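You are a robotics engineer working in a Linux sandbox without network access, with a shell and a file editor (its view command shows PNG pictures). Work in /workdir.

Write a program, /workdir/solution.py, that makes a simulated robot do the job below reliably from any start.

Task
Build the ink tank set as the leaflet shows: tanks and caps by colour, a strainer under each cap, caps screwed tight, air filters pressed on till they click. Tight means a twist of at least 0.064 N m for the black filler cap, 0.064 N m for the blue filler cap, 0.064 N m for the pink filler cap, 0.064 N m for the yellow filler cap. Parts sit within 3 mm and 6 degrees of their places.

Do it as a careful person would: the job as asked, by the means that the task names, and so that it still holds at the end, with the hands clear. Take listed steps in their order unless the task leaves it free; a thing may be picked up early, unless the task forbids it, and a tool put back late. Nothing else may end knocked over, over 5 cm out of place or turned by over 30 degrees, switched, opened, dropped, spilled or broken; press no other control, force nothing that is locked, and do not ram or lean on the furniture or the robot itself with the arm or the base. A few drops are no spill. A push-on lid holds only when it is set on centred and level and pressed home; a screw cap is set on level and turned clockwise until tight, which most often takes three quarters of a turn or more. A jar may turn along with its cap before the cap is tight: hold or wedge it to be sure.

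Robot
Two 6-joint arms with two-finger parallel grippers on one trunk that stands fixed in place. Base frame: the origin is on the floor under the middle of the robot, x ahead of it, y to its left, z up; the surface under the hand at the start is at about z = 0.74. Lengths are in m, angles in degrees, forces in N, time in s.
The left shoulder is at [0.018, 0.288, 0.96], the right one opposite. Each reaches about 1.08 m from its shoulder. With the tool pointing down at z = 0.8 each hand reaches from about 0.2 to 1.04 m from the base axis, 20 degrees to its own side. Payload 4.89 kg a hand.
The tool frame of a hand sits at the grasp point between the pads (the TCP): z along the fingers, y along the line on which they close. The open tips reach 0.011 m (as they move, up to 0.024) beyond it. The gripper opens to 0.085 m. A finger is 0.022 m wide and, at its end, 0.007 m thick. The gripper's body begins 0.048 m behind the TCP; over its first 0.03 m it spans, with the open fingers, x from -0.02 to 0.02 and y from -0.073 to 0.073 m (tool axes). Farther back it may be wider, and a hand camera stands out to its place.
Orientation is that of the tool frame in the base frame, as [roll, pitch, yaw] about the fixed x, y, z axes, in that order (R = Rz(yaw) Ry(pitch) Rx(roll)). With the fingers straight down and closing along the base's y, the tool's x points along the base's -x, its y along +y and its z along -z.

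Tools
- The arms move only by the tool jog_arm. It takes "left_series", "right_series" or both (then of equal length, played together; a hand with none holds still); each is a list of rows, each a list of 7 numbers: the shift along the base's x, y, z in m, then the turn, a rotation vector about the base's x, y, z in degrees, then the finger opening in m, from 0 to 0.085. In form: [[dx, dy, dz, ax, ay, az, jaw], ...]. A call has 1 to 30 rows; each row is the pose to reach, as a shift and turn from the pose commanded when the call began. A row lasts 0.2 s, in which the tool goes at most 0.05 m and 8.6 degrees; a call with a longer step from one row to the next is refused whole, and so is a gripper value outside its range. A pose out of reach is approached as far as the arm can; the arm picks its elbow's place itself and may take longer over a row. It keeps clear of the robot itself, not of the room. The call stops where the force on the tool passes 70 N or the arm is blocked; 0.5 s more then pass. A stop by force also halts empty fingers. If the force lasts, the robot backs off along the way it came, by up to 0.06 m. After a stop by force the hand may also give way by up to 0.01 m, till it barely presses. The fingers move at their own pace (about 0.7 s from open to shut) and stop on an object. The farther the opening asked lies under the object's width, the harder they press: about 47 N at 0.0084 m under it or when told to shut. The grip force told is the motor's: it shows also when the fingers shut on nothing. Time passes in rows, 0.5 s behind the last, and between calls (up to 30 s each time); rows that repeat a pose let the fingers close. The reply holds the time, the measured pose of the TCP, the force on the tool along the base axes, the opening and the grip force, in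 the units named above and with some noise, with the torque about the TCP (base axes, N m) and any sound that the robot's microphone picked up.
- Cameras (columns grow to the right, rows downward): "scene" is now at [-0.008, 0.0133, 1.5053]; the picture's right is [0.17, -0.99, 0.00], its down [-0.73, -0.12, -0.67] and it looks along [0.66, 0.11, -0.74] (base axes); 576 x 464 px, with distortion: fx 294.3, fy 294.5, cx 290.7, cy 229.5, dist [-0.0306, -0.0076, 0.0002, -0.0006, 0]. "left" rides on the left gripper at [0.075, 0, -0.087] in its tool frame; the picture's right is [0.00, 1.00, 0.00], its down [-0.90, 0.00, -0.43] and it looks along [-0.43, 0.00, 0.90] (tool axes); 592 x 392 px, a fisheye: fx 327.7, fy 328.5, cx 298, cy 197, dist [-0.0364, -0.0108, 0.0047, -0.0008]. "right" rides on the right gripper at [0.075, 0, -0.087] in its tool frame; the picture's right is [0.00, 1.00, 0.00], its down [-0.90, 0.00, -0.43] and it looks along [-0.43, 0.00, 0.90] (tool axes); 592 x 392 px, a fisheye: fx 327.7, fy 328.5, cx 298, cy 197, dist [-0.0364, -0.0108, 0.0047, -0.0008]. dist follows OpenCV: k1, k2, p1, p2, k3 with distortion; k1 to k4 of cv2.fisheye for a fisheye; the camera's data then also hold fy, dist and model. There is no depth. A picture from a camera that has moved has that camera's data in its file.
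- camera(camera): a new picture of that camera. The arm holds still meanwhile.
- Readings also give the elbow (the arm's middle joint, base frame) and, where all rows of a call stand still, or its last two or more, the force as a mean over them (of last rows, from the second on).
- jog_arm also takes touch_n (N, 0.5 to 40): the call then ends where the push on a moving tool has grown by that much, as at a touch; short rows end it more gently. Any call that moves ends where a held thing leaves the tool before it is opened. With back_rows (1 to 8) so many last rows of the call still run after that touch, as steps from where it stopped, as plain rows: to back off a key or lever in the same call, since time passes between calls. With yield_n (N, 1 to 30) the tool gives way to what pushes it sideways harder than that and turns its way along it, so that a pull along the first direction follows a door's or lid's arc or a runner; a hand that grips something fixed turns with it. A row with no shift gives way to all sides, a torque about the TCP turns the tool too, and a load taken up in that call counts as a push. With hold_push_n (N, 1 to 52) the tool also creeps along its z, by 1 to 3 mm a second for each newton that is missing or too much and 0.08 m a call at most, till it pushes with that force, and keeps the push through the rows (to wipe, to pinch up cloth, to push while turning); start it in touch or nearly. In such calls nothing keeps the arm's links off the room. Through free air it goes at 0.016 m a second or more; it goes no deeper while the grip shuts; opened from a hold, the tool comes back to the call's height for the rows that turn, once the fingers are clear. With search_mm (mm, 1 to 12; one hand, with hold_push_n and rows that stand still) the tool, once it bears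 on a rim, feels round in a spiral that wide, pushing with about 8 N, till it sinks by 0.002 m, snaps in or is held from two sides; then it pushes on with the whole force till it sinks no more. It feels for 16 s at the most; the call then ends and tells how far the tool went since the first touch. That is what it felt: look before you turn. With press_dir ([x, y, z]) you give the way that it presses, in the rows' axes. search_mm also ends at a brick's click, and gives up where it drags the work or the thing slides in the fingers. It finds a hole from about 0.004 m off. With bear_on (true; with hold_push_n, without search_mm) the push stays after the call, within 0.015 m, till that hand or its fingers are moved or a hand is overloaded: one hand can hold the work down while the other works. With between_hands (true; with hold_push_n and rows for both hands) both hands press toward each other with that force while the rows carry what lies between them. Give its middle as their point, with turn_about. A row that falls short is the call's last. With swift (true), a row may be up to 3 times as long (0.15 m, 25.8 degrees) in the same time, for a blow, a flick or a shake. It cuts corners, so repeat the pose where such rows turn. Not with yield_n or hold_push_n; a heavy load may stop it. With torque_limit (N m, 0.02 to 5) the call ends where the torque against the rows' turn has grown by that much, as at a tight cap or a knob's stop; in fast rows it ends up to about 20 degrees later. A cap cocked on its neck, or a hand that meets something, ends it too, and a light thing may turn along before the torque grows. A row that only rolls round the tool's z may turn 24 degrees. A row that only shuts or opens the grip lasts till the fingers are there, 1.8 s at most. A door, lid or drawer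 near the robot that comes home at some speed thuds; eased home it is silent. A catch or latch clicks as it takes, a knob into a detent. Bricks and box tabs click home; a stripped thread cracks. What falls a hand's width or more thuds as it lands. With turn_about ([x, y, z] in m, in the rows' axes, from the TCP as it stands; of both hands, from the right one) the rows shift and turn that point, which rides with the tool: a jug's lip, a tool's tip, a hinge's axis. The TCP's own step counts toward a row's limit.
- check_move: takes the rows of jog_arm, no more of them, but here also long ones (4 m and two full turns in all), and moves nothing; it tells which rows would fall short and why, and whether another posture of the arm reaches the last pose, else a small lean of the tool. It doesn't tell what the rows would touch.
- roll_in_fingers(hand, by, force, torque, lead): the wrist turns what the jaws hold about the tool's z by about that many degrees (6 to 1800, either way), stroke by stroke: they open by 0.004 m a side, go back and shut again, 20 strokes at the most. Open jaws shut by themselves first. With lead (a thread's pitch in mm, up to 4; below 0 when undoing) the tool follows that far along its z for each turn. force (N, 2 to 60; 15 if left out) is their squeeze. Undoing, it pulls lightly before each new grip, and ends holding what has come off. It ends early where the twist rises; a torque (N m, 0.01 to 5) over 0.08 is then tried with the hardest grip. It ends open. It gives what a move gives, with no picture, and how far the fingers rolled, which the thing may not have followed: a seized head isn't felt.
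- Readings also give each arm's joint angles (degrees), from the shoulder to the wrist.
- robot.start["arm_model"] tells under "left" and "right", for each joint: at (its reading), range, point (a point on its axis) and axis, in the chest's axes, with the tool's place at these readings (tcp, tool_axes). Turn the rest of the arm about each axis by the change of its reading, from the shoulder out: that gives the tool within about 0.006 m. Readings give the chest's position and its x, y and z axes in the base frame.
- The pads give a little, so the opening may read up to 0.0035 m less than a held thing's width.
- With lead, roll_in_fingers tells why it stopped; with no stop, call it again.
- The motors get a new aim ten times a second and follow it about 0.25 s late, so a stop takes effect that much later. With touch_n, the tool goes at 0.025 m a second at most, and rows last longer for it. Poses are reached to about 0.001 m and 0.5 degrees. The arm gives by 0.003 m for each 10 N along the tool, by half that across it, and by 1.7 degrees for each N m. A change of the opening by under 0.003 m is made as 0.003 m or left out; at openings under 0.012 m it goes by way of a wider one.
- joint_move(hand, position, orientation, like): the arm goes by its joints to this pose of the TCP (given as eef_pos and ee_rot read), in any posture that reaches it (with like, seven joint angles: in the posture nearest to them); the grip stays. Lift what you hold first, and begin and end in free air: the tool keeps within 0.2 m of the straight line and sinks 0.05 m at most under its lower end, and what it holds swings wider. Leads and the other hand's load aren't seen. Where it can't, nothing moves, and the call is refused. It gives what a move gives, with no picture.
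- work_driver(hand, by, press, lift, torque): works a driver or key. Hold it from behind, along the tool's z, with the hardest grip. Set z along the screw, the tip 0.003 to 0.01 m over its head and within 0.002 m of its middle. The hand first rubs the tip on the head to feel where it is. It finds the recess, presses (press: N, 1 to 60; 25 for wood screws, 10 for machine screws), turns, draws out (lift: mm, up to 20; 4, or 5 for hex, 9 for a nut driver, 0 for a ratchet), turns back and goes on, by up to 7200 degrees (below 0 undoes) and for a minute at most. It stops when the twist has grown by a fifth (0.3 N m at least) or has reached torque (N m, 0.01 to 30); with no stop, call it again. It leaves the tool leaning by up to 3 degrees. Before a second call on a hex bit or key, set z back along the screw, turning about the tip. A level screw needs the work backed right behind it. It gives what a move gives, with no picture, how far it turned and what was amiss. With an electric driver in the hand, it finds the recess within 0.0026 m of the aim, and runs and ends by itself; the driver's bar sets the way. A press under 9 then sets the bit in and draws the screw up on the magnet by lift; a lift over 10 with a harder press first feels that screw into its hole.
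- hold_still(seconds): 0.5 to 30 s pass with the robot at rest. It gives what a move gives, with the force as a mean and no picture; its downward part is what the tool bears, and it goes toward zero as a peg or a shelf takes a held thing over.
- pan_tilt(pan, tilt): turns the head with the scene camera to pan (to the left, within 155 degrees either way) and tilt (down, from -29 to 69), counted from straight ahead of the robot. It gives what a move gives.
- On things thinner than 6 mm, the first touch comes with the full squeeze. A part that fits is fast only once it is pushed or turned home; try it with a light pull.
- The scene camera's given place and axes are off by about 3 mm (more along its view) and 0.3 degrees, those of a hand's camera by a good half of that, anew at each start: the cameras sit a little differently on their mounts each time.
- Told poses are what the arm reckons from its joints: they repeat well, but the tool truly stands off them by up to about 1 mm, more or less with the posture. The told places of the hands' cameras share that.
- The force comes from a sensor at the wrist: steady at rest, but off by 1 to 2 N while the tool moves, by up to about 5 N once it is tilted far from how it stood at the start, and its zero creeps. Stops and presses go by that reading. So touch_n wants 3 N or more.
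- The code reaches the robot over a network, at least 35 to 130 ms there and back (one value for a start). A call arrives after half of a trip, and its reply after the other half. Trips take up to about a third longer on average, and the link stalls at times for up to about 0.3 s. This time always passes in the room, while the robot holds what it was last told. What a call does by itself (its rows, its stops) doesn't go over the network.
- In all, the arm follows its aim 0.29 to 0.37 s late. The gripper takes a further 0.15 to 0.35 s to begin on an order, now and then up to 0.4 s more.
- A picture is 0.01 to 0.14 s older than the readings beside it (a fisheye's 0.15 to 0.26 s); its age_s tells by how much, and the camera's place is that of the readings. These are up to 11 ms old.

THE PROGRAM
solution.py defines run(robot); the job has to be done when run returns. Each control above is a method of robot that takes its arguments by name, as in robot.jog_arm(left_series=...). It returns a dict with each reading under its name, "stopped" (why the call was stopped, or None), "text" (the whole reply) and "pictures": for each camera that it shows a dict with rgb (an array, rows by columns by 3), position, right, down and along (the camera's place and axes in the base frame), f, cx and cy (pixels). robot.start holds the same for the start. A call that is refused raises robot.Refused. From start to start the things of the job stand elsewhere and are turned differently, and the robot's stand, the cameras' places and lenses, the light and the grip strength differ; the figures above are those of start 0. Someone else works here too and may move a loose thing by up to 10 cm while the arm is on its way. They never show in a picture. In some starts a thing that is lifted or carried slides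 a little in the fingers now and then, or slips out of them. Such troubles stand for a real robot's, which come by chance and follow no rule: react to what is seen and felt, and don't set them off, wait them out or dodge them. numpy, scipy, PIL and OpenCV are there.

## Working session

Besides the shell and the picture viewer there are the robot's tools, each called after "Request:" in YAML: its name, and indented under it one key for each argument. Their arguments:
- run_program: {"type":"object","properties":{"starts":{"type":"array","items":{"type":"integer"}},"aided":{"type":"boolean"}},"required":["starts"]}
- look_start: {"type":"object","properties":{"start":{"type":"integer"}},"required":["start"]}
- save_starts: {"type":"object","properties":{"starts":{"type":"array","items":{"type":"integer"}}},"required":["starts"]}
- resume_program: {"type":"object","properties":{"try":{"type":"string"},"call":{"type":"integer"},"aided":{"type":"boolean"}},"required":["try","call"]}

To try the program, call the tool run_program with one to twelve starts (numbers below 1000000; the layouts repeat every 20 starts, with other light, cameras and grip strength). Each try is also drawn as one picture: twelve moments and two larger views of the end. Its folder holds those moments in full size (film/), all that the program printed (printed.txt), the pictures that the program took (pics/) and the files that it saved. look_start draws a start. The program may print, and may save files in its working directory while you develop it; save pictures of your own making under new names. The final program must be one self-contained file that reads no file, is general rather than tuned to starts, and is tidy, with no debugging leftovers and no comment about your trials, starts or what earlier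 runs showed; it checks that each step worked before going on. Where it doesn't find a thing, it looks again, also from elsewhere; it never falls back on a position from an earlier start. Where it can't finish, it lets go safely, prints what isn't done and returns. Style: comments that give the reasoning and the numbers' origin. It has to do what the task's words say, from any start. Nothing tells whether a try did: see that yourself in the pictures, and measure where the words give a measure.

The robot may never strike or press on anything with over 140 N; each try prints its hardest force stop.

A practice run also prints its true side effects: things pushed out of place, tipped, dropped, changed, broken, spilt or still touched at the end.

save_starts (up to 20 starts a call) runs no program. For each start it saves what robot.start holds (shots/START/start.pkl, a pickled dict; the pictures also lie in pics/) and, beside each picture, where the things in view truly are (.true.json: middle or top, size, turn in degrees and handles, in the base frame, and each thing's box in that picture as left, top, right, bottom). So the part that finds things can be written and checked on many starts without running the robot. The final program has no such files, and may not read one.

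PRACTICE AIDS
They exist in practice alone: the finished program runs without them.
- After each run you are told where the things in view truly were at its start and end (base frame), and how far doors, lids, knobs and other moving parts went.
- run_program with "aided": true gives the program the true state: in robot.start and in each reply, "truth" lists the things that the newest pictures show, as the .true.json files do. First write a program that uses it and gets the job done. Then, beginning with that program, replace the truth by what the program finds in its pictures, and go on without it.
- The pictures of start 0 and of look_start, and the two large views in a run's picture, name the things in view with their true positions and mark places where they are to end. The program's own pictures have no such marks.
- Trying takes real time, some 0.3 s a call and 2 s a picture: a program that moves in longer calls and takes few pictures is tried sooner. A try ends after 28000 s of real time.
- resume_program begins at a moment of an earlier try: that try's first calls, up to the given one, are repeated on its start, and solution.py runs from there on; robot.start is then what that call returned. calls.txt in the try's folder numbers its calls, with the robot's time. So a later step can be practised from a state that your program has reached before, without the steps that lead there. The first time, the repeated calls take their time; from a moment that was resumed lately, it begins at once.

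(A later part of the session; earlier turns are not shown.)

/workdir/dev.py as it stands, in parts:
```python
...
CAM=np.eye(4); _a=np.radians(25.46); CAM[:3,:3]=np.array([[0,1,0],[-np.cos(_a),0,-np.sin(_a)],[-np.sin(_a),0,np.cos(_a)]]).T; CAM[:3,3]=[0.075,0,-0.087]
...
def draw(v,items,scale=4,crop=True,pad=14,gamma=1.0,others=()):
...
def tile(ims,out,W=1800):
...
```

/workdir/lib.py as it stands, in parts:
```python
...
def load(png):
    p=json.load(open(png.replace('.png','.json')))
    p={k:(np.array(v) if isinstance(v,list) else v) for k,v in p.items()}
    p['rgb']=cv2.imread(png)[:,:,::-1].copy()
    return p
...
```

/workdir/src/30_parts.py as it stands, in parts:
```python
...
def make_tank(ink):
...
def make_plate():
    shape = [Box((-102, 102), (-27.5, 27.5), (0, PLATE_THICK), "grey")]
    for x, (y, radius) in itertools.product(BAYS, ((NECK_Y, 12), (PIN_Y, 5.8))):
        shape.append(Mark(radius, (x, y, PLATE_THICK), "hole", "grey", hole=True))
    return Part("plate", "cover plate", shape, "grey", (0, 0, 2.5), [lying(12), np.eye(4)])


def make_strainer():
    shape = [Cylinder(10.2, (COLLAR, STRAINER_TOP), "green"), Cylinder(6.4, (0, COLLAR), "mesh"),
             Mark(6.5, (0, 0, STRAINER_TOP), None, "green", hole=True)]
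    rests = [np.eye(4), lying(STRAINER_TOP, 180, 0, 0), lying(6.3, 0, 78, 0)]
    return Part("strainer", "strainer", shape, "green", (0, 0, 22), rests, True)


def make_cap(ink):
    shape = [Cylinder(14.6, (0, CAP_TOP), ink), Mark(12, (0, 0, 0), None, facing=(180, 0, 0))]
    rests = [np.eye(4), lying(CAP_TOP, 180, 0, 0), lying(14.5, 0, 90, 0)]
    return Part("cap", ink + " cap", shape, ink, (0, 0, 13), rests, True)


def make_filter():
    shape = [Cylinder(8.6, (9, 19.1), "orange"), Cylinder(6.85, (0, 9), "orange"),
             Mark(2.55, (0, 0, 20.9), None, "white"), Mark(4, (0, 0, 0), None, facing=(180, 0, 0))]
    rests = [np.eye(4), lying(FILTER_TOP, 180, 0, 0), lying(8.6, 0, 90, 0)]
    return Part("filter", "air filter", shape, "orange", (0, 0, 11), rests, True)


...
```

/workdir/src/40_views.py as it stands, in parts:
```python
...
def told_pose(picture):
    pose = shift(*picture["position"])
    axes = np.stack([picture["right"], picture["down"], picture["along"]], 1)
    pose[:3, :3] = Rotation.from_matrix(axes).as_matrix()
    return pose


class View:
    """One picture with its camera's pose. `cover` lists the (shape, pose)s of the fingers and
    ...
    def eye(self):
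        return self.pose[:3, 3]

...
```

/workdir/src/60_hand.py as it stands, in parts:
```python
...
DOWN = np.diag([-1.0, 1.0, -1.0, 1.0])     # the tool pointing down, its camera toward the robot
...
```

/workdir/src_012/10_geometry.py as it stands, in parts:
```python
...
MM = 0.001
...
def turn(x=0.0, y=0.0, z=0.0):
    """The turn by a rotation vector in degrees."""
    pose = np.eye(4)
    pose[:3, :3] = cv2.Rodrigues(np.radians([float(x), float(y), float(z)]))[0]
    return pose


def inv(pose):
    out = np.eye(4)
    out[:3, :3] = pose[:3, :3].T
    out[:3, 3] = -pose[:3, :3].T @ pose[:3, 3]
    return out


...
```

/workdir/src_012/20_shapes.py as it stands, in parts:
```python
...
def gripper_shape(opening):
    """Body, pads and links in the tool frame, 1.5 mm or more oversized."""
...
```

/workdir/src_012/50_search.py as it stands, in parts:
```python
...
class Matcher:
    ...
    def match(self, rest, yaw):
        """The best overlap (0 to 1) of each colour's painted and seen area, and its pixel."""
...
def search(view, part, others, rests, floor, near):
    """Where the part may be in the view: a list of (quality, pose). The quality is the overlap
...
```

```bash
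cd /workdir && sed -n '99,112p;262,372p' runs/014_start31/printed.txt | cut -c1-150 | grep -v "travel<\|rise<\|set_jaw<let"
```

```text
  #53 r205 t129 l insert n25 {'touch_n': 4} -> (720.4 247.7 821.6) y161.8 l0.0 F[ 0.  -0.2  0. ] Tz0.010 w56.2/50.0 g20 ['stopped in row 19 (left hand
  #54 r206 t131 l insert n4  -> (719.3 248.4 837.7) y161.8 l0.2 F[ 0.9 -1.4 -0.4] Tz-0.060 w56.2/50.0 g20 
  #55 r210 t135 l insert n24 {'touch_n': 4} -> (719.2 247.7 821.7) y161.8 l0.0 F[-0.8  0.   1.2] Tz0.010 w56.2/50.0 g21 ['stopped in row 17 (left hand
  #56 r212 t136 l insert n4  -> (719.4 248.6 838.1) y161.8 l0.2 F[-0.5 -2.7 -0.3] Tz0.030 w56.2/50.0 g21 
  #57 r217 t140 l insert n24 {'touch_n': 4} -> (719.3 248.9 821.4) y161.8 l0.1 F[ 0.  -1.5  0.7] Tz0.070 w56.2/50.0 g20 ['stopped in row 17 (left hand
  #58 r218 t142 l insert n4  -> (719.4 247.6 838.0) y161.4 l0.4 F[ 0.3  2.5 -0.1] Tz0.060 w56.2/50.0 g20 
  #59 r223 t146 l insert n24 {'touch_n': 4} -> (719.8 246.4 821.5) y161.3 l0.2 F[-0.4  0.5  0.3] Tz0.000 w56.2/50.0 g20 ['stopped in row 17 (left hand
  #60 r225 t147 l insert n4  -> (720.4 247.7 837.9) y161.3 l0.3 F[-0.9 -2.7 -1.2] Tz-0.030 w56.2/50.0 g20 
  #61 r227 t149 l insert n24 {'touch_n': 4} -> (720.4 247.9 833.2) y161.4 l0.1 F[-0.2 -1.1 -0.8] Tz0.020 w56.2/50.0 g21 ['stopped in row 7 (left hand)
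  #62 r229 t150 l insert n3  -> (720.7 247.2 838.0) y161.5 l0.2 F[-1.8  0.  -0.8] Tz0.070 w56.2/50.0 g20 
  #63 r233 t154 l insert n24 {'touch_n': 4} -> (721.1 246.9 821.6) y161.5 l0.2 F[-0.6  0.3  0.3] Tz0.030 w56.2/50.0 g21 ['stopped in row 17 (left hand
  #64 r235 t156 l insert n4  -> (722.1 248.1 837.7) y161.8 l0.1 F[-1.8 -1.  -0.3] Tz-0.070 w56.2/50.0 g20 
  #166 r433 t366 l set_down<relocate<fetch n15 {'touch_n': 4} -> (451.5 290.8 766.1) y0.5 l44.5 F[-1.1  0.3  0.1] Tz0.040 w56.2/50.0 g22 ['stopped in 
>> relocate ['pink tank'] cpu 58
>> pick ['pink tank', ''] cpu 58
  #171 l cam look<pick<relocate r438
    fit confirm<sight<pick 0.97/120 [ 0.04 -0.57  0.51 -0.08 -0.   -0.03] (503.0 291.6 758.0) y96.5 l90.0
  #172 r439 t376 l pick<relocate<fetch n1  -> (451.0 290.5 807.7) y0.4 l45.0 F[-0.4  0.   0.2] Tz0.010 w68.4/68.0 g0 
  #173 r440 t379 l pick<relocate<fetch n12 {'touch_n': 5} -> (450.7 290.6 763.9) y0.4 l45.0 F[-0.4  0.6  0.8] Tz0.070 w68.4/68.0 g0 
  #174 r442 t380 l set_jaw<pick<relocate n3  -> (451.6 290.7 765.1) y0.5 l44.9 F[-1.6  0.2  5.7] Tz0.020 w57.6/50.0 g31 
  #175 l cam look<pick<relocate r443
    fit fit_in_fingers<pick<relocate 0.99/96 [ 1.11 -0.37 -0.34  0.09 -1.14 -0.01] (503.4 291.6 756.8) y178.8 l88.9
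  #176 r444 t382 l pick<relocate<fetch n4  -> (450.9 291.1 808.2) y0.4 l45.3 F[-0.1  0.1 -0.4] Tz-0.010 w56.2/50.0 g24 
    held (-41.7 0.5 -31.5) [166.2  -0.  -69. ] ref (-42.5 0.4 -30.7) [165.5  -0.  -70.7]
>> set_down ['left'] cpu 58
  #178 l cam look<look<set_down r447
    fit fit_in_fingers<look<set_down 0.99/92 [ 2.02 -0.02  0.43  0.03 -1.15 -0.01] (502.8 291.0 882.8) y-177.6 l87.3
  #181 r456 t393 l set_down<relocate<fetch n16 {'touch_n': 4} -> (451.9 290.0 766.8) y0.4 l44.7 F[-1.   0.8  1.4] Tz0.070 w56.2/50.0 g24 ['stopped in 
Again, since the pink tank can't be brought into reach
>> free_hands [] cpu 58
>> relocate ['pink tank'] cpu 58
>> pick ['pink tank', ''] cpu 59
  #186 l cam look<pick<relocate r462
    fit confirm<sight<pick 0.97/119 [ 0.05  0.41 -0.39 -0.25 -0.   -0.01] (503.9 290.7 758.0) y127.7 l90.0
  #187 r463 t403 l pick<relocate<fetch n1  -> (451.6 290.5 807.8) y0.9 l45.2 F[-1.2  1.4  0.2] Tz0.150 w68.4/68.0 g0 
  #188 r464 t406 l pick<relocate<fetch n12 {'touch_n': 5} -> (451.5 290.3 763.7) y1.0 l45.3 F[-1.   0.6  0.8] Tz0.070 w68.4/68.0 g0 
  #189 r467 t408 l set_jaw<pick<relocate n3  -> (452.3 290.2 765.6) y1.0 l44.4 F[-1.4  1.1  8. ] Tz0.020 w56.5/50.0 g24 
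  #190 l cam look<pick<relocate r467
    fit fit_in_fingers<pick<relocate 0.95/91 [ 0.58 -0.35 -0.41  0.02 -0.95 -0.08] (504.3 291.2 757.4) y175.9 l89.1
  #191 r469 t410 l pick<relocate<fetch n4  -> (451.6 289.7 807.6) y0.9 l45.1 F[-1.   0.3  0.3] Tz0.020 w56.2/50.0 g21 
    held (-42.5 0.1 -30.9) [165.7   0.3 -69.7] ref (-42.9 0.1 -30.5) [165.1   0.2 -71. ]
>> set_down ['left'] cpu 59
  #193 l cam look<look<set_down r471
    fit fit_in_fingers<look<set_down 0.97/92 [ 1.41 -0.2   0.29 -0.11 -0.67 -0.05] (502.9 291.3 884.2) y164.6 l88.5
  #196 r480 t422 l set_down<relocate<fetch n15 {'touch_n': 4} -> (451.9 290.4 765.8) y0.4 l44.0 F[-0.6  0.   0.1] Tz0.000 w56.2/50.0 g24 ['stopped in 
>> relocate ['pink tank'] cpu 59
>> pick ['pink tank', ''] cpu 59
  #201 l cam look<pick<relocate r485
    fit confirm<sight<pick 0.97/120 [ 0.04 -0.1  -0.21 -0.34 -0.01 -0.01] (503.8 291.2 758.0) y147.0 l90.0
  #202 r486 t432 l pick<relocate<fetch n1  -> (451.4 291.0 808.4) y0.3 l45.0 F[-1.5  0.3  0.6] Tz0.040 w68.4/68.0 g0 
  #203 r487 t435 l pick<relocate<fetch n12 {'touch_n': 5} -> (451.6 290.4 763.5) y0.3 l45.0 F[-1.1  0.   1.3] Tz0.010 w68.4/68.0 g0 
  #204 r489 t437 l set_jaw<pick<relocate n3  -> (451.9 290.7 764.9) y0.8 l44.8 F[ 0.  -0.4  4.6] Tz-0.030 w57.6/50.0 g31 
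  #205 l cam look<pick<relocate r490
    fit fit_in_fingers<pick<relocate 0.98/97 [ 1.05 -0.38  0.58  0.11 -0.77 -0.03] (503.2 291.6 756.9) y177.6 l89.2
  #206 r491 t439 l pick<relocate<fetch n4  -> (450.9 290.4 808.0) y0.8 l45.2 F[-0.9  0.4  0. ] Tz0.030 w56.2/50.0 g25 
    held (-41.3 0.3 -31.2) [165.9   0.1 -69.1] ref (-42.0 0.2 -30.5) [165.4   0.  -70.2]
>> set_down ['left'] cpu 59
Again, since the pink tank slipped out of the fingers
>> free_hands [] cpu 59
>> find ['pink tank'] cpu 59
  #211 l cam look<look<find r496
>> locate [''] cpu 59
    at pink tank (473.2 204.2 768.0) y135.7 l90.0
>> relocate ['pink tank'] cpu 61
>> pick ['pink tank', ''] cpu 62
  #215 r cam look<pick<relocate r505
    fit confirm<sight<pick 0.68/308 [-0.1   0.19  1.05 -0.45 -0.63  0.02] (472.5 203.3 767.8) y136.3 l90.4
  #216 r506 t461 r pick<relocate<fetch n1  -> (428.0 157.1 831.9) y46.5 l35.3 F[-0.1  0.  -1.6] Tz0.020 w48.2/48.0 g0 
  #217 r508 t464 r pick<relocate<fetch n14 {'touch_n': 5} -> (428.0 156.6 777.3) y46.4 l35.3 F[ 0.3 -0.2 -1.5] Tz0.050 w48.2/48.0 g0 
  #218 r509 t467 r set_jaw<pick<relocate n3  -> (428.0 156.6 777.4) y46.5 l35.6 F[ 0.4 -0.2  1.2] Tz0.070 w36.0/30.0 g20 
  #219 r cam look<pick<relocate r510
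    fit fit_in_fingers<pick<relocate 0.81/188 [-0.5  -0.06 -1.05 -0.7  -0.45  0.04] (473.6 203.8 767.9) y136.8 l91.1
  #220 r512 t470 r pick<relocate<fetch n5  -> (428.0 157.5 830.5) y46.5 l35.5 F[ 0.6 -0.3 -2.5] Tz0.060 w36.0/30.0 g20 
    held (-46.1 -1.2 44.8) [ 42.6 -42.9 -82.8] ref (-47.8 -0.7 45.9) [ 43.2 -43.4 -82.6]
>> set_down ['right'] cpu 62
  #222 r cam look<look<set_down r517
    fit fit_in_fingers<look<set_down 0.77/198 [-0.01  1.43 -0.37  0.85 -0.02 -0.05] (483.8 270.1 865.2) y-130.7 l0.3
  #225 r524 t484 r set_down<relocate<fetch n15 {'touch_n': 4} -> (475.0 276.6 806.2) y139.1 l54.8 F[ 3.1 -0.1  0.6] Tz-0.220 w36.0/30.0 g20 ['stopped 
>> pick ['pink tank', ''] cpu 62
  #231 l cam look<pick<fetch r531
    fit confirm<sight<pick 0.94/293 [ 1.1  -0.68 -0.13  0.15 -0.02 -0.39] (482.3 270.7 739.9) y-131.1 l0.1
  #232 r532 t498 l pick<fetch n1  -> (482.5 270.3 862.4) y49.1 l0.2 F[-0.5 -0.3 -0.3] Tz0.000 w68.0/68.0 g0 
  #233 r534 t502 l pick<fetch n15 {'touch_n': 5} -> (481.8 270.6 805.7) y49.1 l0.2 F[-0.2 -0.2  0. ] Tz0.010 w68.0/68.0 g0 
  #234 r535 t504 l set_jaw<pick<fetch n3  -> (481.8 270.7 805.9) y49.1 l0.4 F[-0.8 -0.1  0.3] Tz0.010 w56.2/50.0 g20 
  #235 l cam look<pick<fetch r536
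    fit fit_in_fingers<pick<fetch 0.96/176 [ 0.12 -0.37 -0.44  0.21 -0.47  0.09] (481.8 271.0 739.4) y-131.1 l0.6
  #236 r537 t506 l pick<fetch n5  -> (482.0 270.9 862.6) y49.1 l0.4 F[-0.1  0.1 -0.9] Tz-0.010 w56.2/50.0 g20 
    held (-0.7 0.7 66.0) [   0.4   -0.1 -179.8] ref (-0.5 0.4 66.5) [  -0.3    0.2 -179.8]
>> insert ['left', 'pink tank', '', 2] cpu 62
```

```bash
cd /workdir && export OMP_NUM_THREADS=1 OPENBLAS_NUM_THREADS=1 && cat > runlib.py <<'E'
from dev import *
import re
def num(s): return [float(x) for x in re.findall(r'-?\d+\.?\d*(?:e-?\d+)?',s)]
def H4(s):
    v=num(s); p=turn(*v[3:6])@DOWN; p[:3,3]=np.array(v[:3])*MM; return p
def mkpart(name):
    w=name.split()
    return make_plate() if 'plate' in name else make_filter() if 'filter' in name else make_strainer() if 'strainer' in name else make_cap(w[0]) if 'cap' in name else make_tank(w[0])
def cams(run):
    """each hand picture of a run, with the state then"""
    L=open(f'{run}/printed.txt').read().split('\n'); files=[f for f in sorted(glob.glob(f'{run}/pics/*.png'),key=lambda f:int(f.split('/')[-1].split('_')[0])) if not f.split('/')[-1].startswith('000') and 'scene' not in f]
    out=[]; part=None; w=85; mounts={}; ref=held=None; h='l'
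    for i,l in enumerate(L):
        m=re.match(r">> (pick|insert|inspect) \[(.*)\]",l)
        if m: part=[x for x in re.findall(r"'([^']*)'",m[2]) if x and x not in('left','right')][0]
        m=re.search(r' w([\d.]+)/',l)
        if m: w=float(m[1])
        if l.startswith('    mount'): M=np.eye(4); M[:3]=np.reshape(num(l),(3,4)); mounts[h]=M
        if l.startswith('    held'): held,ref=[H4(x) for x in l.split('ref')]
        if ' cam ' in l:
            fits=[]; j=i+1; h=l.split()[1]
            while j<len(L) and L[j].startswith(('    fit','    SLIDE')): fits.append(L[j]); j+=1
            out.append(dict(n=int(l.split()[0][1:]),hand=h,who=l.split()[3],file=files[len(out)],fits=fits,part=part,w=w,line=i+1,mount=mounts.get(h,CAM),ref=ref,held=held,loaded=any('fit_in_fingers' in f for f in fits)))
    for a,b in zip(out,out[1:]):
        if a['loaded'] and 'pick' in a['who']: a['ref'],a['held']=b['ref'],b['held']
    return out
def rv(c):
    p=load(c['file']); tool=told_pose(p)@inv(CAM); v=View(p,tool@c['mount'],[(gripper_shape(c['w']*MM),tool)]); v.tool=tool; return v
E
python3 - <<'E'
from runlib import *
ims=[]
for run in ('runs/014_start32','runs/014_start33','runs/014_start31'):
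    for c in cams(run):
        if c['loaded'] and c['part']=='cover plate':
            v=rv(c); p=make_plate(); print(run,c['n'],c['fits'][0][:110])
            ims.append(draw(v,[(p.shape,v.tool@c['ref'])],2,gamma=0.8))
tile(ims,'v/m.png',1900)
E
```

```text
runs/014_start32 98     fit fit_in_fingers<pick<fetch 0.84/301 [-0.07  0.02 -0.24  0.03  0.22  0.1 ] (804.3 460.3 751.6) y-99.7 l0
runs/014_start32 101     fit fit_in_fingers<look<view_set 0.51/305 [ 0.14 -0.07 -2.84 -0.03 -2.1   0.09] (563.9 128.6 869.0) y-88.6
runs/014_start33 106     fit fit_in_fingers<pick<fetch 0.91/306 [ 0.07 -0.58  0.27  0.02  0.14  0.05] (708.9 529.7 752.4) y-89.2 l0
runs/014_start33 110     fit fit_in_fingers<look<view_set 0.51/301 [-0.02  0.11 -4.01  0.09 -0.94  0.08] (723.0 183.7 868.4) y64.4 
runs/014_start31 269     fit fit_in_fingers<pick<fetch 0.89/289 [ 0.03 -0.48  0.25  0.01  0.04 -0.08] (727.2 497.7 752.2) y-96.0 l0
runs/014_start31 272     fit fit_in_fingers<look<view_set 0.58/292 [ 0.02  0.02 -0.3  -0.02  0.01  0.07] (721.8 320.4 871.4) y161.8
```

View /workdir/v/m.png

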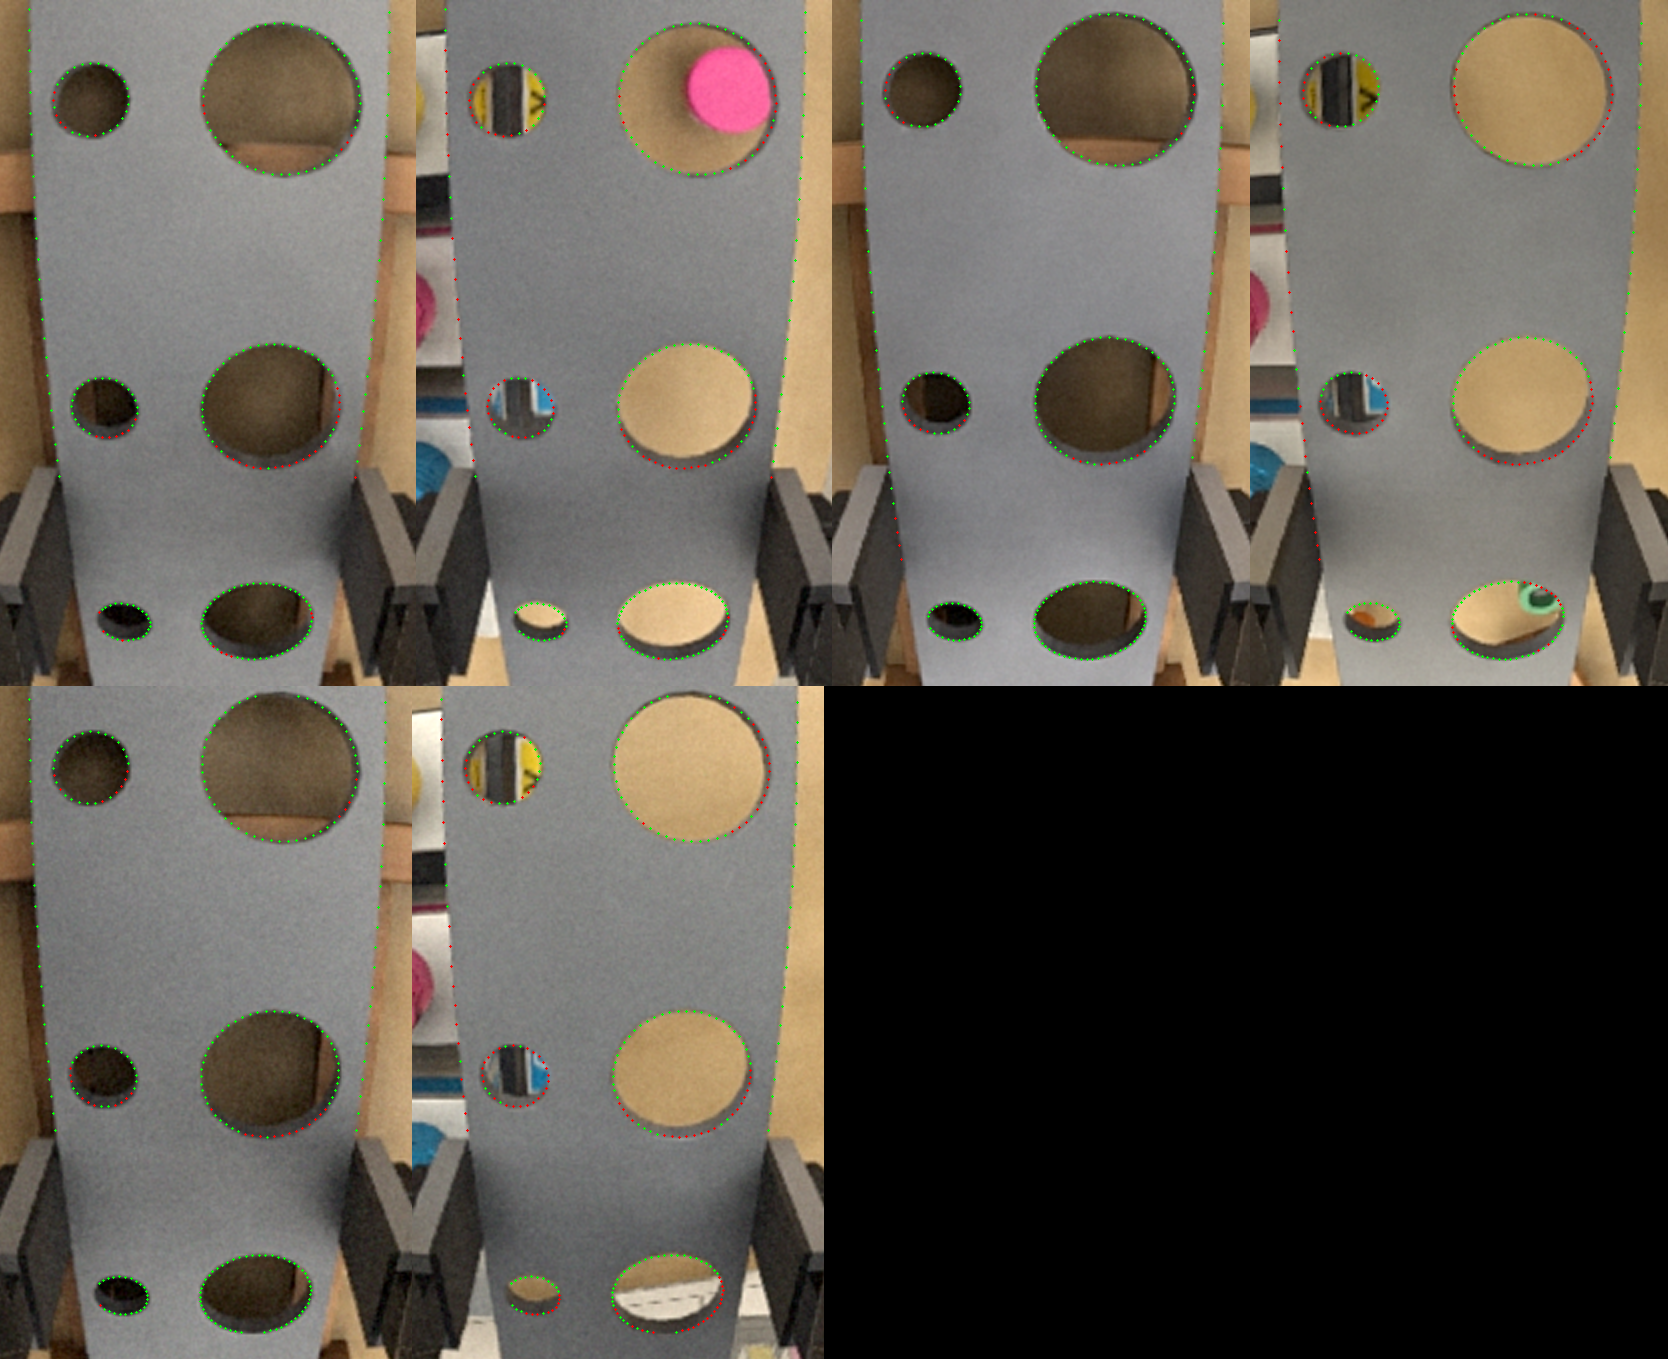

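```bash
cd /workdir && wc -l src/*.py && cat src/10_geometry.py src/20_shapes.py src/30_parts.py
```

```text
   73 src/10_geometry.py
  195 src/20_shapes.py
  145 src/30_parts.py
  228 src/40_views.py
  123 src/50_search.py
  123 src/55_bench.py
  177 src/60_hand.py
  102 src/70_plans.py
  232 src/80_handling.py
  272 src/90_job.py
 1670 total
import functools
import itertools
from collections import namedtuple

import cv2
import numpy as np
from scipy import ndimage
from scipy.spatial import Delaunay
from scipy.spatial.transform import Rotation

MM = 0.001
TABLE = 0.74          # height of the table top, from the task's description
UP = np.array([0.0, 0.0, 1.0])


# ---------------------------------------------------------------- poses (4 x 4 matrices)

def shift(x=0.0, y=0.0, z=0.0):
    pose = np.eye(4)
    pose[:3, 3] = x, y, z
    return pose


def turn(x=0.0, y=0.0, z=0.0):
    """The turn by a rotation vector in degrees."""
    pose = np.eye(4)
    pose[:3, :3] = cv2.Rodrigues(np.radians([float(x), float(y), float(z)]))[0]
    return pose


def inv(pose):
    out = np.eye(4)
    out[:3, :3] = pose[:3, :3].T
    out[:3, 3] = -pose[:3, :3].T @ pose[:3, 3]
    return out


def carry(pose, points):
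    return np.asarray(points, float) @ pose[:3, :3].T + pose[:3, 3]


def nudged(pose, step):
    """The pose after a shift (mm) and a turn (degrees) along its own axes."""
    return pose @ shift(*(np.asarray(step[:3]) * MM)) @ turn(*step[3:6])


def standing(xy, yaw=0.0, z=TABLE):
    return shift(xy[0], xy[1], z) @ turn(z=yaw)


def yaw_of(pose):
    return np.degrees(np.arctan2(pose[1, 0], pose[0, 0]))


def lean_of(pose):
    return np.degrees(np.arccos(np.clip(pose[2, 2], -1, 1)))


def turn_between(a, b):
    """The rotation vector (degrees, base axes) that takes pose a to pose b."""
    return Rotation.from_matrix(b[:3, :3] @ a[:3, :3].T).as_rotvec(degrees=True)


def wrap(angle):
    return (angle + 180.0) % 360.0 - 180.0


def norm(v):
    return np.linalg.norm(v, axis=-1)


def unit(v):
    return v / np.maximum(norm(v), 1e-12)[..., None]


# ---------------------------------------------------------------- shapes
# A part is a list of boxes, cylinders and flat marks, given in mm in the part's own frame.
# Each can tell where a ray enters it and which outline it shows to an eye. An outline is a
# set of points, each with its tangent and a direction that points out of the shape.

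def line_points(a, b, outward):
    count = int(np.clip(norm(b - a) / (1.6 * MM), 3, 60))
    along = (np.arange(count)[:, None] + 0.5) / count
    return a + (b - a) * along, np.tile(unit(b - a), (count, 1)), np.tile(outward, (count, 1))


def circle_points(centre, radius):
    angle = np.linspace(0, 2 * np.pi, int(np.clip(radius / MM * 5, 20, 56)), endpoint=False)
    radial = np.stack([np.cos(angle), np.sin(angle), 0 * angle], 1)
    return centre + radius * radial, np.cross(UP, radial), radial


def joined(pieces):
    return [np.concatenate([p[k] for p in pieces] + [np.zeros((0, 3))]) for k in range(3)]


def slab_span(origin, rays, low, high):
    rays = np.where(np.abs(rays) < 1e-12, 1e-12, rays)
    a, b = (low - origin) / rays, (high - origin) / rays
    return np.minimum(a, b), np.maximum(a, b)


def outside(excess):
    """The distance to a solid (below 0 inside it), from how far a point passes each of its bounds."""
    return norm(np.maximum(excess, 0)) + np.minimum(excess.max(-1), 0)


class Box:
    flat = False

    def __init__(self, x, y, z, colour):
        self.ends = np.sort(np.array([x, y, z], float), 1).T * MM
        self.colour = self.edge = colour
        self.corners = np.array(list(itertools.product(*self.ends.T)))

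    def gap(self, points):
        return outside(np.abs(points - self.ends.mean(0)) - (self.ends[1] - self.ends[0]) / 2)

    def entry(self, eye, rays):
        near, far = slab_span(eye, rays, *self.ends)
        near, far = near.max(-1), far.min(-1)
        return np.where((near < far) & (near > 0), near, np.inf)

    def outline(self, eye):
        seen = [eye < self.ends[0], eye > self.ends[1]]
        pieces = []
        for (i, j), p, q in itertools.product(((0, 1), (0, 2), (1, 2)), (0, 1), (0, 1)):
            if seen[p][i] != seen[q][j]:        # between a face that is seen and one that isn't
                ends, outward = self.ends.copy(), np.zeros(3)
                ends[:, i], ends[:, j] = self.ends[p, i], self.ends[q, j]
                outward[i], outward[j] = 2 * p - 1, 2 * q - 1
                pieces.append(line_points(*ends, outward))
        return joined(pieces)


class Cylinder:
    flat = False

    def __init__(self, radius, z, colour, at=(0, 0)):
        self.radius, self.z, self.at = radius * MM, np.array(z) * MM, np.array([*at, 0]) * MM
        self.colour = self.edge = colour
        self.corners = np.concatenate([circle_points(self.at + z * UP, self.radius)[0][::3]
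                                       for z in self.z])

    def gap(self, points):
        return outside(np.stack([norm((points - self.at)[:, :2]) - self.radius,
                                 np.abs(points[:, 2] - self.z.mean()) - np.ptp(self.z) / 2], 1))

    def entry(self, eye, rays):
        start = (eye - self.at)[:2]
        a = np.maximum((rays[..., :2] ** 2).sum(-1), 1e-12)
        b = rays[..., :2] @ start
        square = b * b - a * (start @ start - self.radius ** 2)
        root = np.sqrt(np.maximum(square, 0))
        near, far = slab_span(eye[2], rays[..., 2], *self.z)
        near, far = np.maximum(near, (-b - root) / a), np.minimum(far, (-b + root) / a)
        return np.where((square > 0) & (near < far) & (near > 0), near, np.inf)

    def outline(self, eye):
        pieces = []
        for z, side in zip(self.z, (-1, 1)):
            points, tangents, radial = circle_points(self.at + z * UP, self.radius)
            wall_seen = ((eye - points) * radial).sum(1) > 0
            keep = wall_seen != ((eye[2] - z) * side > 0)
            pieces.append((points[keep], tangents[keep], radial[keep] + side * UP))
        away = (eye - self.at)[:2]
        if norm(away) > self.radius * 1.05:
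            for side in (-1, 1):
                angle = np.arctan2(away[1], away[0]) + side * np.arccos(self.radius / norm(away))
                radial = np.array([np.cos(angle), np.sin(angle), 0])
                foot = self.at + self.radius * radial
                pieces.append(line_points(foot + self.z[0] * UP, foot + self.z[1] * UP, radial))
        return joined(pieces)


class Mark:
    """A flat disc (size: its radius) or rectangle on a face: a label, a dot or a hole's mouth.
    `edge` names the colour by which its outline is found, which lies round it for a hole."""

    flat, corners = True, np.zeros((0, 3))

    def __init__(self, size, at, colour, edge=None, hole=False, facing=(0, 0, 0)):
        self.frame = shift(*np.array(at) * MM) @ turn(*facing)
        self.size, self.colour, self.edge = np.array(size) * MM, colour, edge
        if np.isscalar(size):
            points, tangents, outward = circle_points(np.zeros(3), self.size)
        else:
            x, y = np.diag([*self.size / 2, 0])[:2]
            points, tangents, outward = joined([line_points(u - v, u + v, unit(u))
                                                for u, v in ((x, y), (-x, y), (y, x), (-y, x))])
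        axes = self.frame[:3, :3].T
        self.rim = carry(self.frame, points), tangents @ axes, outward @ axes * (-1 if hole else 1)

    def entry(self, eye, rays):
        eye, rays = carry(inv(self.frame), eye), rays @ self.frame[:3, :3]
        distance = -eye[2] / np.minimum(rays[..., 2], -1e-9)
        spot = eye[:2] + rays[..., :2] * distance[..., None]
        inside = (np.abs(spot) < self.size / 2).all(-1) if self.size.ndim else norm(spot) < self.size
        return np.where(inside & (distance > 0), distance - 0.01 * MM, np.inf)

    def outline(self, eye):
        return self.rim if carry(inv(self.frame), eye)[2] > 0 else joined([])

    def gap(self, points):
        return np.full(len(points), np.inf)


class Shifted:
    """A piece of a fitted part, as a piece of the whole set."""

    def __init__(self, piece, offset):
        self.piece, self.offset = piece, offset
        self.colour, self.edge, self.flat = piece.colour, piece.edge, piece.flat
        self.corners = piece.corners + offset

    def gap(self, points):
        return self.piece.gap(points - self.offset)

    def entry(self, eye, rays):
        return self.piece.entry(eye - self.offset, rays)

    def outline(self, eye):
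        points, tangents, outward = self.piece.outline(eye - self.offset)
        return points + self.offset, tangents, outward


def first_hit(shape, eye, rays):
    """For each ray the distance to the shape (inf for a miss) and which piece it meets (-1)."""
    distances = np.stack([s.entry(eye, rays) for s in shape])
    nearest = distances.min(0)
    return nearest, np.where(np.isfinite(nearest), distances.argmin(0), -1)


def tip_reach(opening):
    """How far the finger tips stand beyond the TCP: 11 mm when open, 24 mm when shut, and in
    between on the arc of the fingers' 57 mm links."""
    return min(24.0, np.sqrt(57.0 ** 2 - (opening / MM / 2 - 5.0) ** 2) - 32.0) * MM


def gripper_shape(opening):
    """Body, pads and links in the tool frame, 1.5 mm or more oversized."""
    half, tip = opening / MM / 2, tip_reach(opening) / MM
    inner = max(half - 12, min(half, 15))
    shape = [Box((-24, 24), (-75, 75), (-80, -44), "hand")]
    for side in (-1, 1):
        shape += [Box((-12.5, 12.5), (side * (half - 0.5), side * (half + 12)),
                      (tip - 40, tip + 1.5), "hand"),
                  Box((-16, 16), (side * (half + 3), side * (half + 26)), (-46, tip - 32), "hand"),
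                  Box((-19, 19), (side * inner, side * min(half + 42, 75)), (-46, tip - 42), "hand")]
    return shape


def surface_points(boxes, spacing):
    clouds = []
    for box in boxes:
        axes = [np.linspace(low, high, int((high - low) / spacing) + 2) for low, high in box.ends.T]
        grid = np.stack(np.meshgrid(*axes), -1).reshape(-1, 3)
        clouds.append(grid[box.gap(grid) > -0.01 * MM])
    return np.concatenate(clouds)


@functools.lru_cache
def hand_points(opening):
    """Points all over the gripper, its camera and its flange, to test for room."""
    behind = [Box((20, 100), (-25, 25), (-125, -72), "hand"),
              Box((-40, 40), (-40, 40), (-190, -80), "hand")]
    return np.concatenate([surface_points(gripper_shape(opening), 7 * MM),
                           surface_points(behind, 14 * MM)])


# ---------------------------------------------------------------- the parts
# Sizes are in mm, measured in close pictures. Each frame has its origin under the part's middle,
# z up, and -y toward the front of the finished set (the holder's label ledge).

INKS = ("black", "blue", "pink", "yellow")      # the leaflet's order, K C M Y
BAYS = (-78, -26, 26, 78)                       # x of the bays' middles
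BAY_FLOOR, RIM = 8, 28                          # heights in the holder
SHOULDER, NECK_TOP, PIN_TOP = 70, 92, 83        # heights on a tank
NECK_Y, PIN_Y = -11, 18
PLATE_THICK = 5
COLLAR, STRAINER_TOP = 17, 25                   # a strainer hangs by its collar
CAP_TOP, FILTER_TOP = 24.6, 20
PLATE_TOP = BAY_FLOOR + SHOULDER + PLATE_THICK

# How each kind is handled, in mm.
#   grip, bite: the height on the part that the pads hold, and how far the tips go past it
#   widths:     what the jaws meet along the part's y and along its x
#   squeeze:    how far under the width the jaws are told to go (4 gives 18 N, 6.5 gives 27 N)
#   seat:       y and z of its place in the holder
#   rest:       how far above that place the fingers leave it, to be screwed or pressed home
#   entry:      how far above `rest` it lands if it misses its hole
#   play:       the step between tries at that hole, a little less than the hole's free width
#   aside:      the hand's shift (tool x, y) at which the camera sees the place past the part
Way = namedtuple("Way", "grip bite widths squeeze seat rest entry play aside")
WAYS = {
    "tank": Way(58, 12, (56, 36), 6, (0, BAY_FLOOR), 0, RIM - BAY_FLOOR, 1.8, (-60, 0)),
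    "plate": Way(2.5, 5.5, (55, 204), 6, (0, BAY_FLOOR + SHOULDER), 3, 19, 1.4, (0, 70)),
    "strainer": Way(21.5, 3, (20.2, 20.2), 4.2, (NECK_Y, PLATE_TOP), 0, COLLAR, 1.6, (-10, 0)),
    "cap": Way(17, 6, (28.8, 28.8), 6.5, (NECK_Y, 86), 6, 16.2, 1.3, (-16, 0)),
    "filter": Way(13.5, 6, (17.2, 17.2), 7, (PIN_Y, 84), 1.3, 5.7, 1.1, (-3, 0)),
}


class Part:
    """A thing on the table. `colour` is the one to look for first, `anchor` the middle of that
    colour, and `rests` the ways in which it can lie (the usual one first). `pose` is where it is,
    if that is known, `trace` where it last was, and `seat` its place in the holder's frame once
    it is fitted."""

    def __init__(self, kind, name, shape, colour, anchor, rests, is_round=False):
        self.kind, self.name, self.shape, self.colour = kind, name, shape, colour
        self.anchor, self.rests, self.is_round = np.array(anchor) * MM, rests, is_round
        self.corners = np.concatenate([piece.corners for piece in shape])
        self.radius = norm(self.corners).max()
        self.way = WAYS.get(kind)
        self.pose = self.trace = self.seat = None

    @property
    def upright(self):
        return lean_of(self.pose) < 20

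    @property
    def heights(self):
        return carry(self.pose, self.corners)[:, 2]

    def gaps(self, points):
        """Each point's distance from the part; a rough one if all are far off."""
        local = carry(inv(self.pose), points)
        rough = norm(local) - self.radius
        return rough if rough.min() > 0.08 else np.min([s.gap(local) for s in self.shape], 0)


def lying(height, *rotation):
    return shift(z=height * MM) @ turn(*rotation)


def make_holder():
    shape = [Box((-104.5, 104.5), (-34.4, 34.4), (0, RIM), "black"),
             Box((-104.5, 104.5), (-52.4, -34), (0, 6), "black")]
    shape += [Mark((32.5, 15.7), (x, -43.5, 6), ink, "label") for x, ink in zip(BAYS, INKS)]
    return Part("holder", "holder", shape, "black", (0, 0, 20), [np.eye(4)])


def make_tank(ink):
    shape = [Box((-17.9, 17.9), (-27.9, 27.9), (3, SHOULDER), "white"),
             Box((-15, 15), (-25, 25), (0, 3), None),
             Cylinder(11, (SHOULDER, NECK_TOP), ink, at=(0, NECK_Y)),
             Cylinder(4.8, (SHOULDER, 76), None, at=(0, PIN_Y)),
             Cylinder(2.3, (76, PIN_TOP), None, at=(0, PIN_Y)),
             Mark(7.8, (0, NECK_Y, NECK_TOP), None, None if ink == "black" else ink, hole=True),
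             Mark((30, 45), (0, -27.9, 45.5), None, facing=(90, 0, 0)),
             Mark((35.8, 10), (0, 27.9, 61), ink, facing=(-90, 0, 0))]
    shape += [Mark((10, 53.8), (side * 17.9, 1, 61), ink, facing=(0, side * 90, 0))
              for side in (-1, 1)]
    rests = [np.eye(4), lying(18, 0, 90, 0), lying(18, 0, -90, 0),
             lying(28, 90, 0, 0), lying(28, -90, 0, 0)]
    return Part("tank", ink + " tank", shape, ink, (0, NECK_Y, 84), rests)


def socket(part, tank):
    """What this part first has to pass on its tank: the air pin, the neck or the strainer's head."""
    if part.kind == "filter":
        return [Mark(2.3, (0, PIN_Y, PIN_TOP), "white", "label")]
    if part.kind == "strainer":
        return [tank.shape[2], tank.shape[5]]
    head, _, mouth = make_strainer().shape
    return [Shifted(piece, np.array([0, NECK_Y, NECK_TOP - COLLAR]) * MM) for piece in (head, mouth)]


def make_plate():
    shape = [Box((-102, 102), (-27.5, 27.5), (0, PLATE_THICK), "grey")]
    for x, (y, radius) in itertools.product(BAYS, ((NECK_Y, 12), (PIN_Y, 5.8))):
        shape.append(Mark(radius, (x, y, PLATE_THICK), "hole", "grey", hole=True))
    return Part("plate", "cover plate", shape, "grey", (0, 0, 2.5), [lying(12), np.eye(4)])


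def make_strainer():
    shape = [Cylinder(10.2, (COLLAR, STRAINER_TOP), "green"), Cylinder(6.4, (0, COLLAR), "mesh"),
             Mark(6.5, (0, 0, STRAINER_TOP), None, "green", hole=True)]
    rests = [np.eye(4), lying(STRAINER_TOP, 180, 0, 0), lying(6.3, 0, 78, 0)]
    return Part("strainer", "strainer", shape, "green", (0, 0, 22), rests, True)


def make_cap(ink):
    shape = [Cylinder(14.6, (0, CAP_TOP), ink), Mark(12, (0, 0, 0), None, facing=(180, 0, 0))]
    rests = [np.eye(4), lying(CAP_TOP, 180, 0, 0), lying(14.5, 0, 90, 0)]
    return Part("cap", ink + " cap", shape, ink, (0, 0, 13), rests, True)


def make_filter():
    shape = [Cylinder(8.6, (9, 19.1), "orange"), Cylinder(6.85, (0, 9), "orange"),
             Mark(2.55, (0, 0, 20.9), None, "white"), Mark(4, (0, 0, 0), None, facing=(180, 0, 0))]
    rests = [np.eye(4), lying(FILTER_TOP, 180, 0, 0), lying(8.6, 0, 90, 0)]
    return Part("filter", "air filter", shape, "orange", (0, 0, 11), rests, True)


def make_rack():
    shape = [Box((-100, 100), (-18, 18), (0, 17), "brown")]
    shape += [Mark(8, (x, 0, 17), None) for x in BAYS]
    return Part("rack", "strainer rack", shape, "brown", (0, 0, 12), [np.eye(4)])


def make_stand():
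    """The two rails on which the plate lies at first, and the low battens between them."""
    shape = [Box((x - 6, x + 6), (-40, 40), (0, 12), "brown") for x in (-64, 64)]
    shape += [Box((-64, 64), (y - 5, y + 5), (0, 4), "brown") for y in (-29, 29)]
    return Part("stand", "plate stand", shape, "brown", (0, 0, 4), [np.eye(4)])


def make_leaflet():
    """An A3 sheet on a card that leans back by 30 degrees."""
    shape = [Box((-210, 210), (0, 4), (0, 307), "paper")]
    return Part("leaflet", "leaflet", shape, "white", (0, 0, 150), [turn(x=-30)])
```

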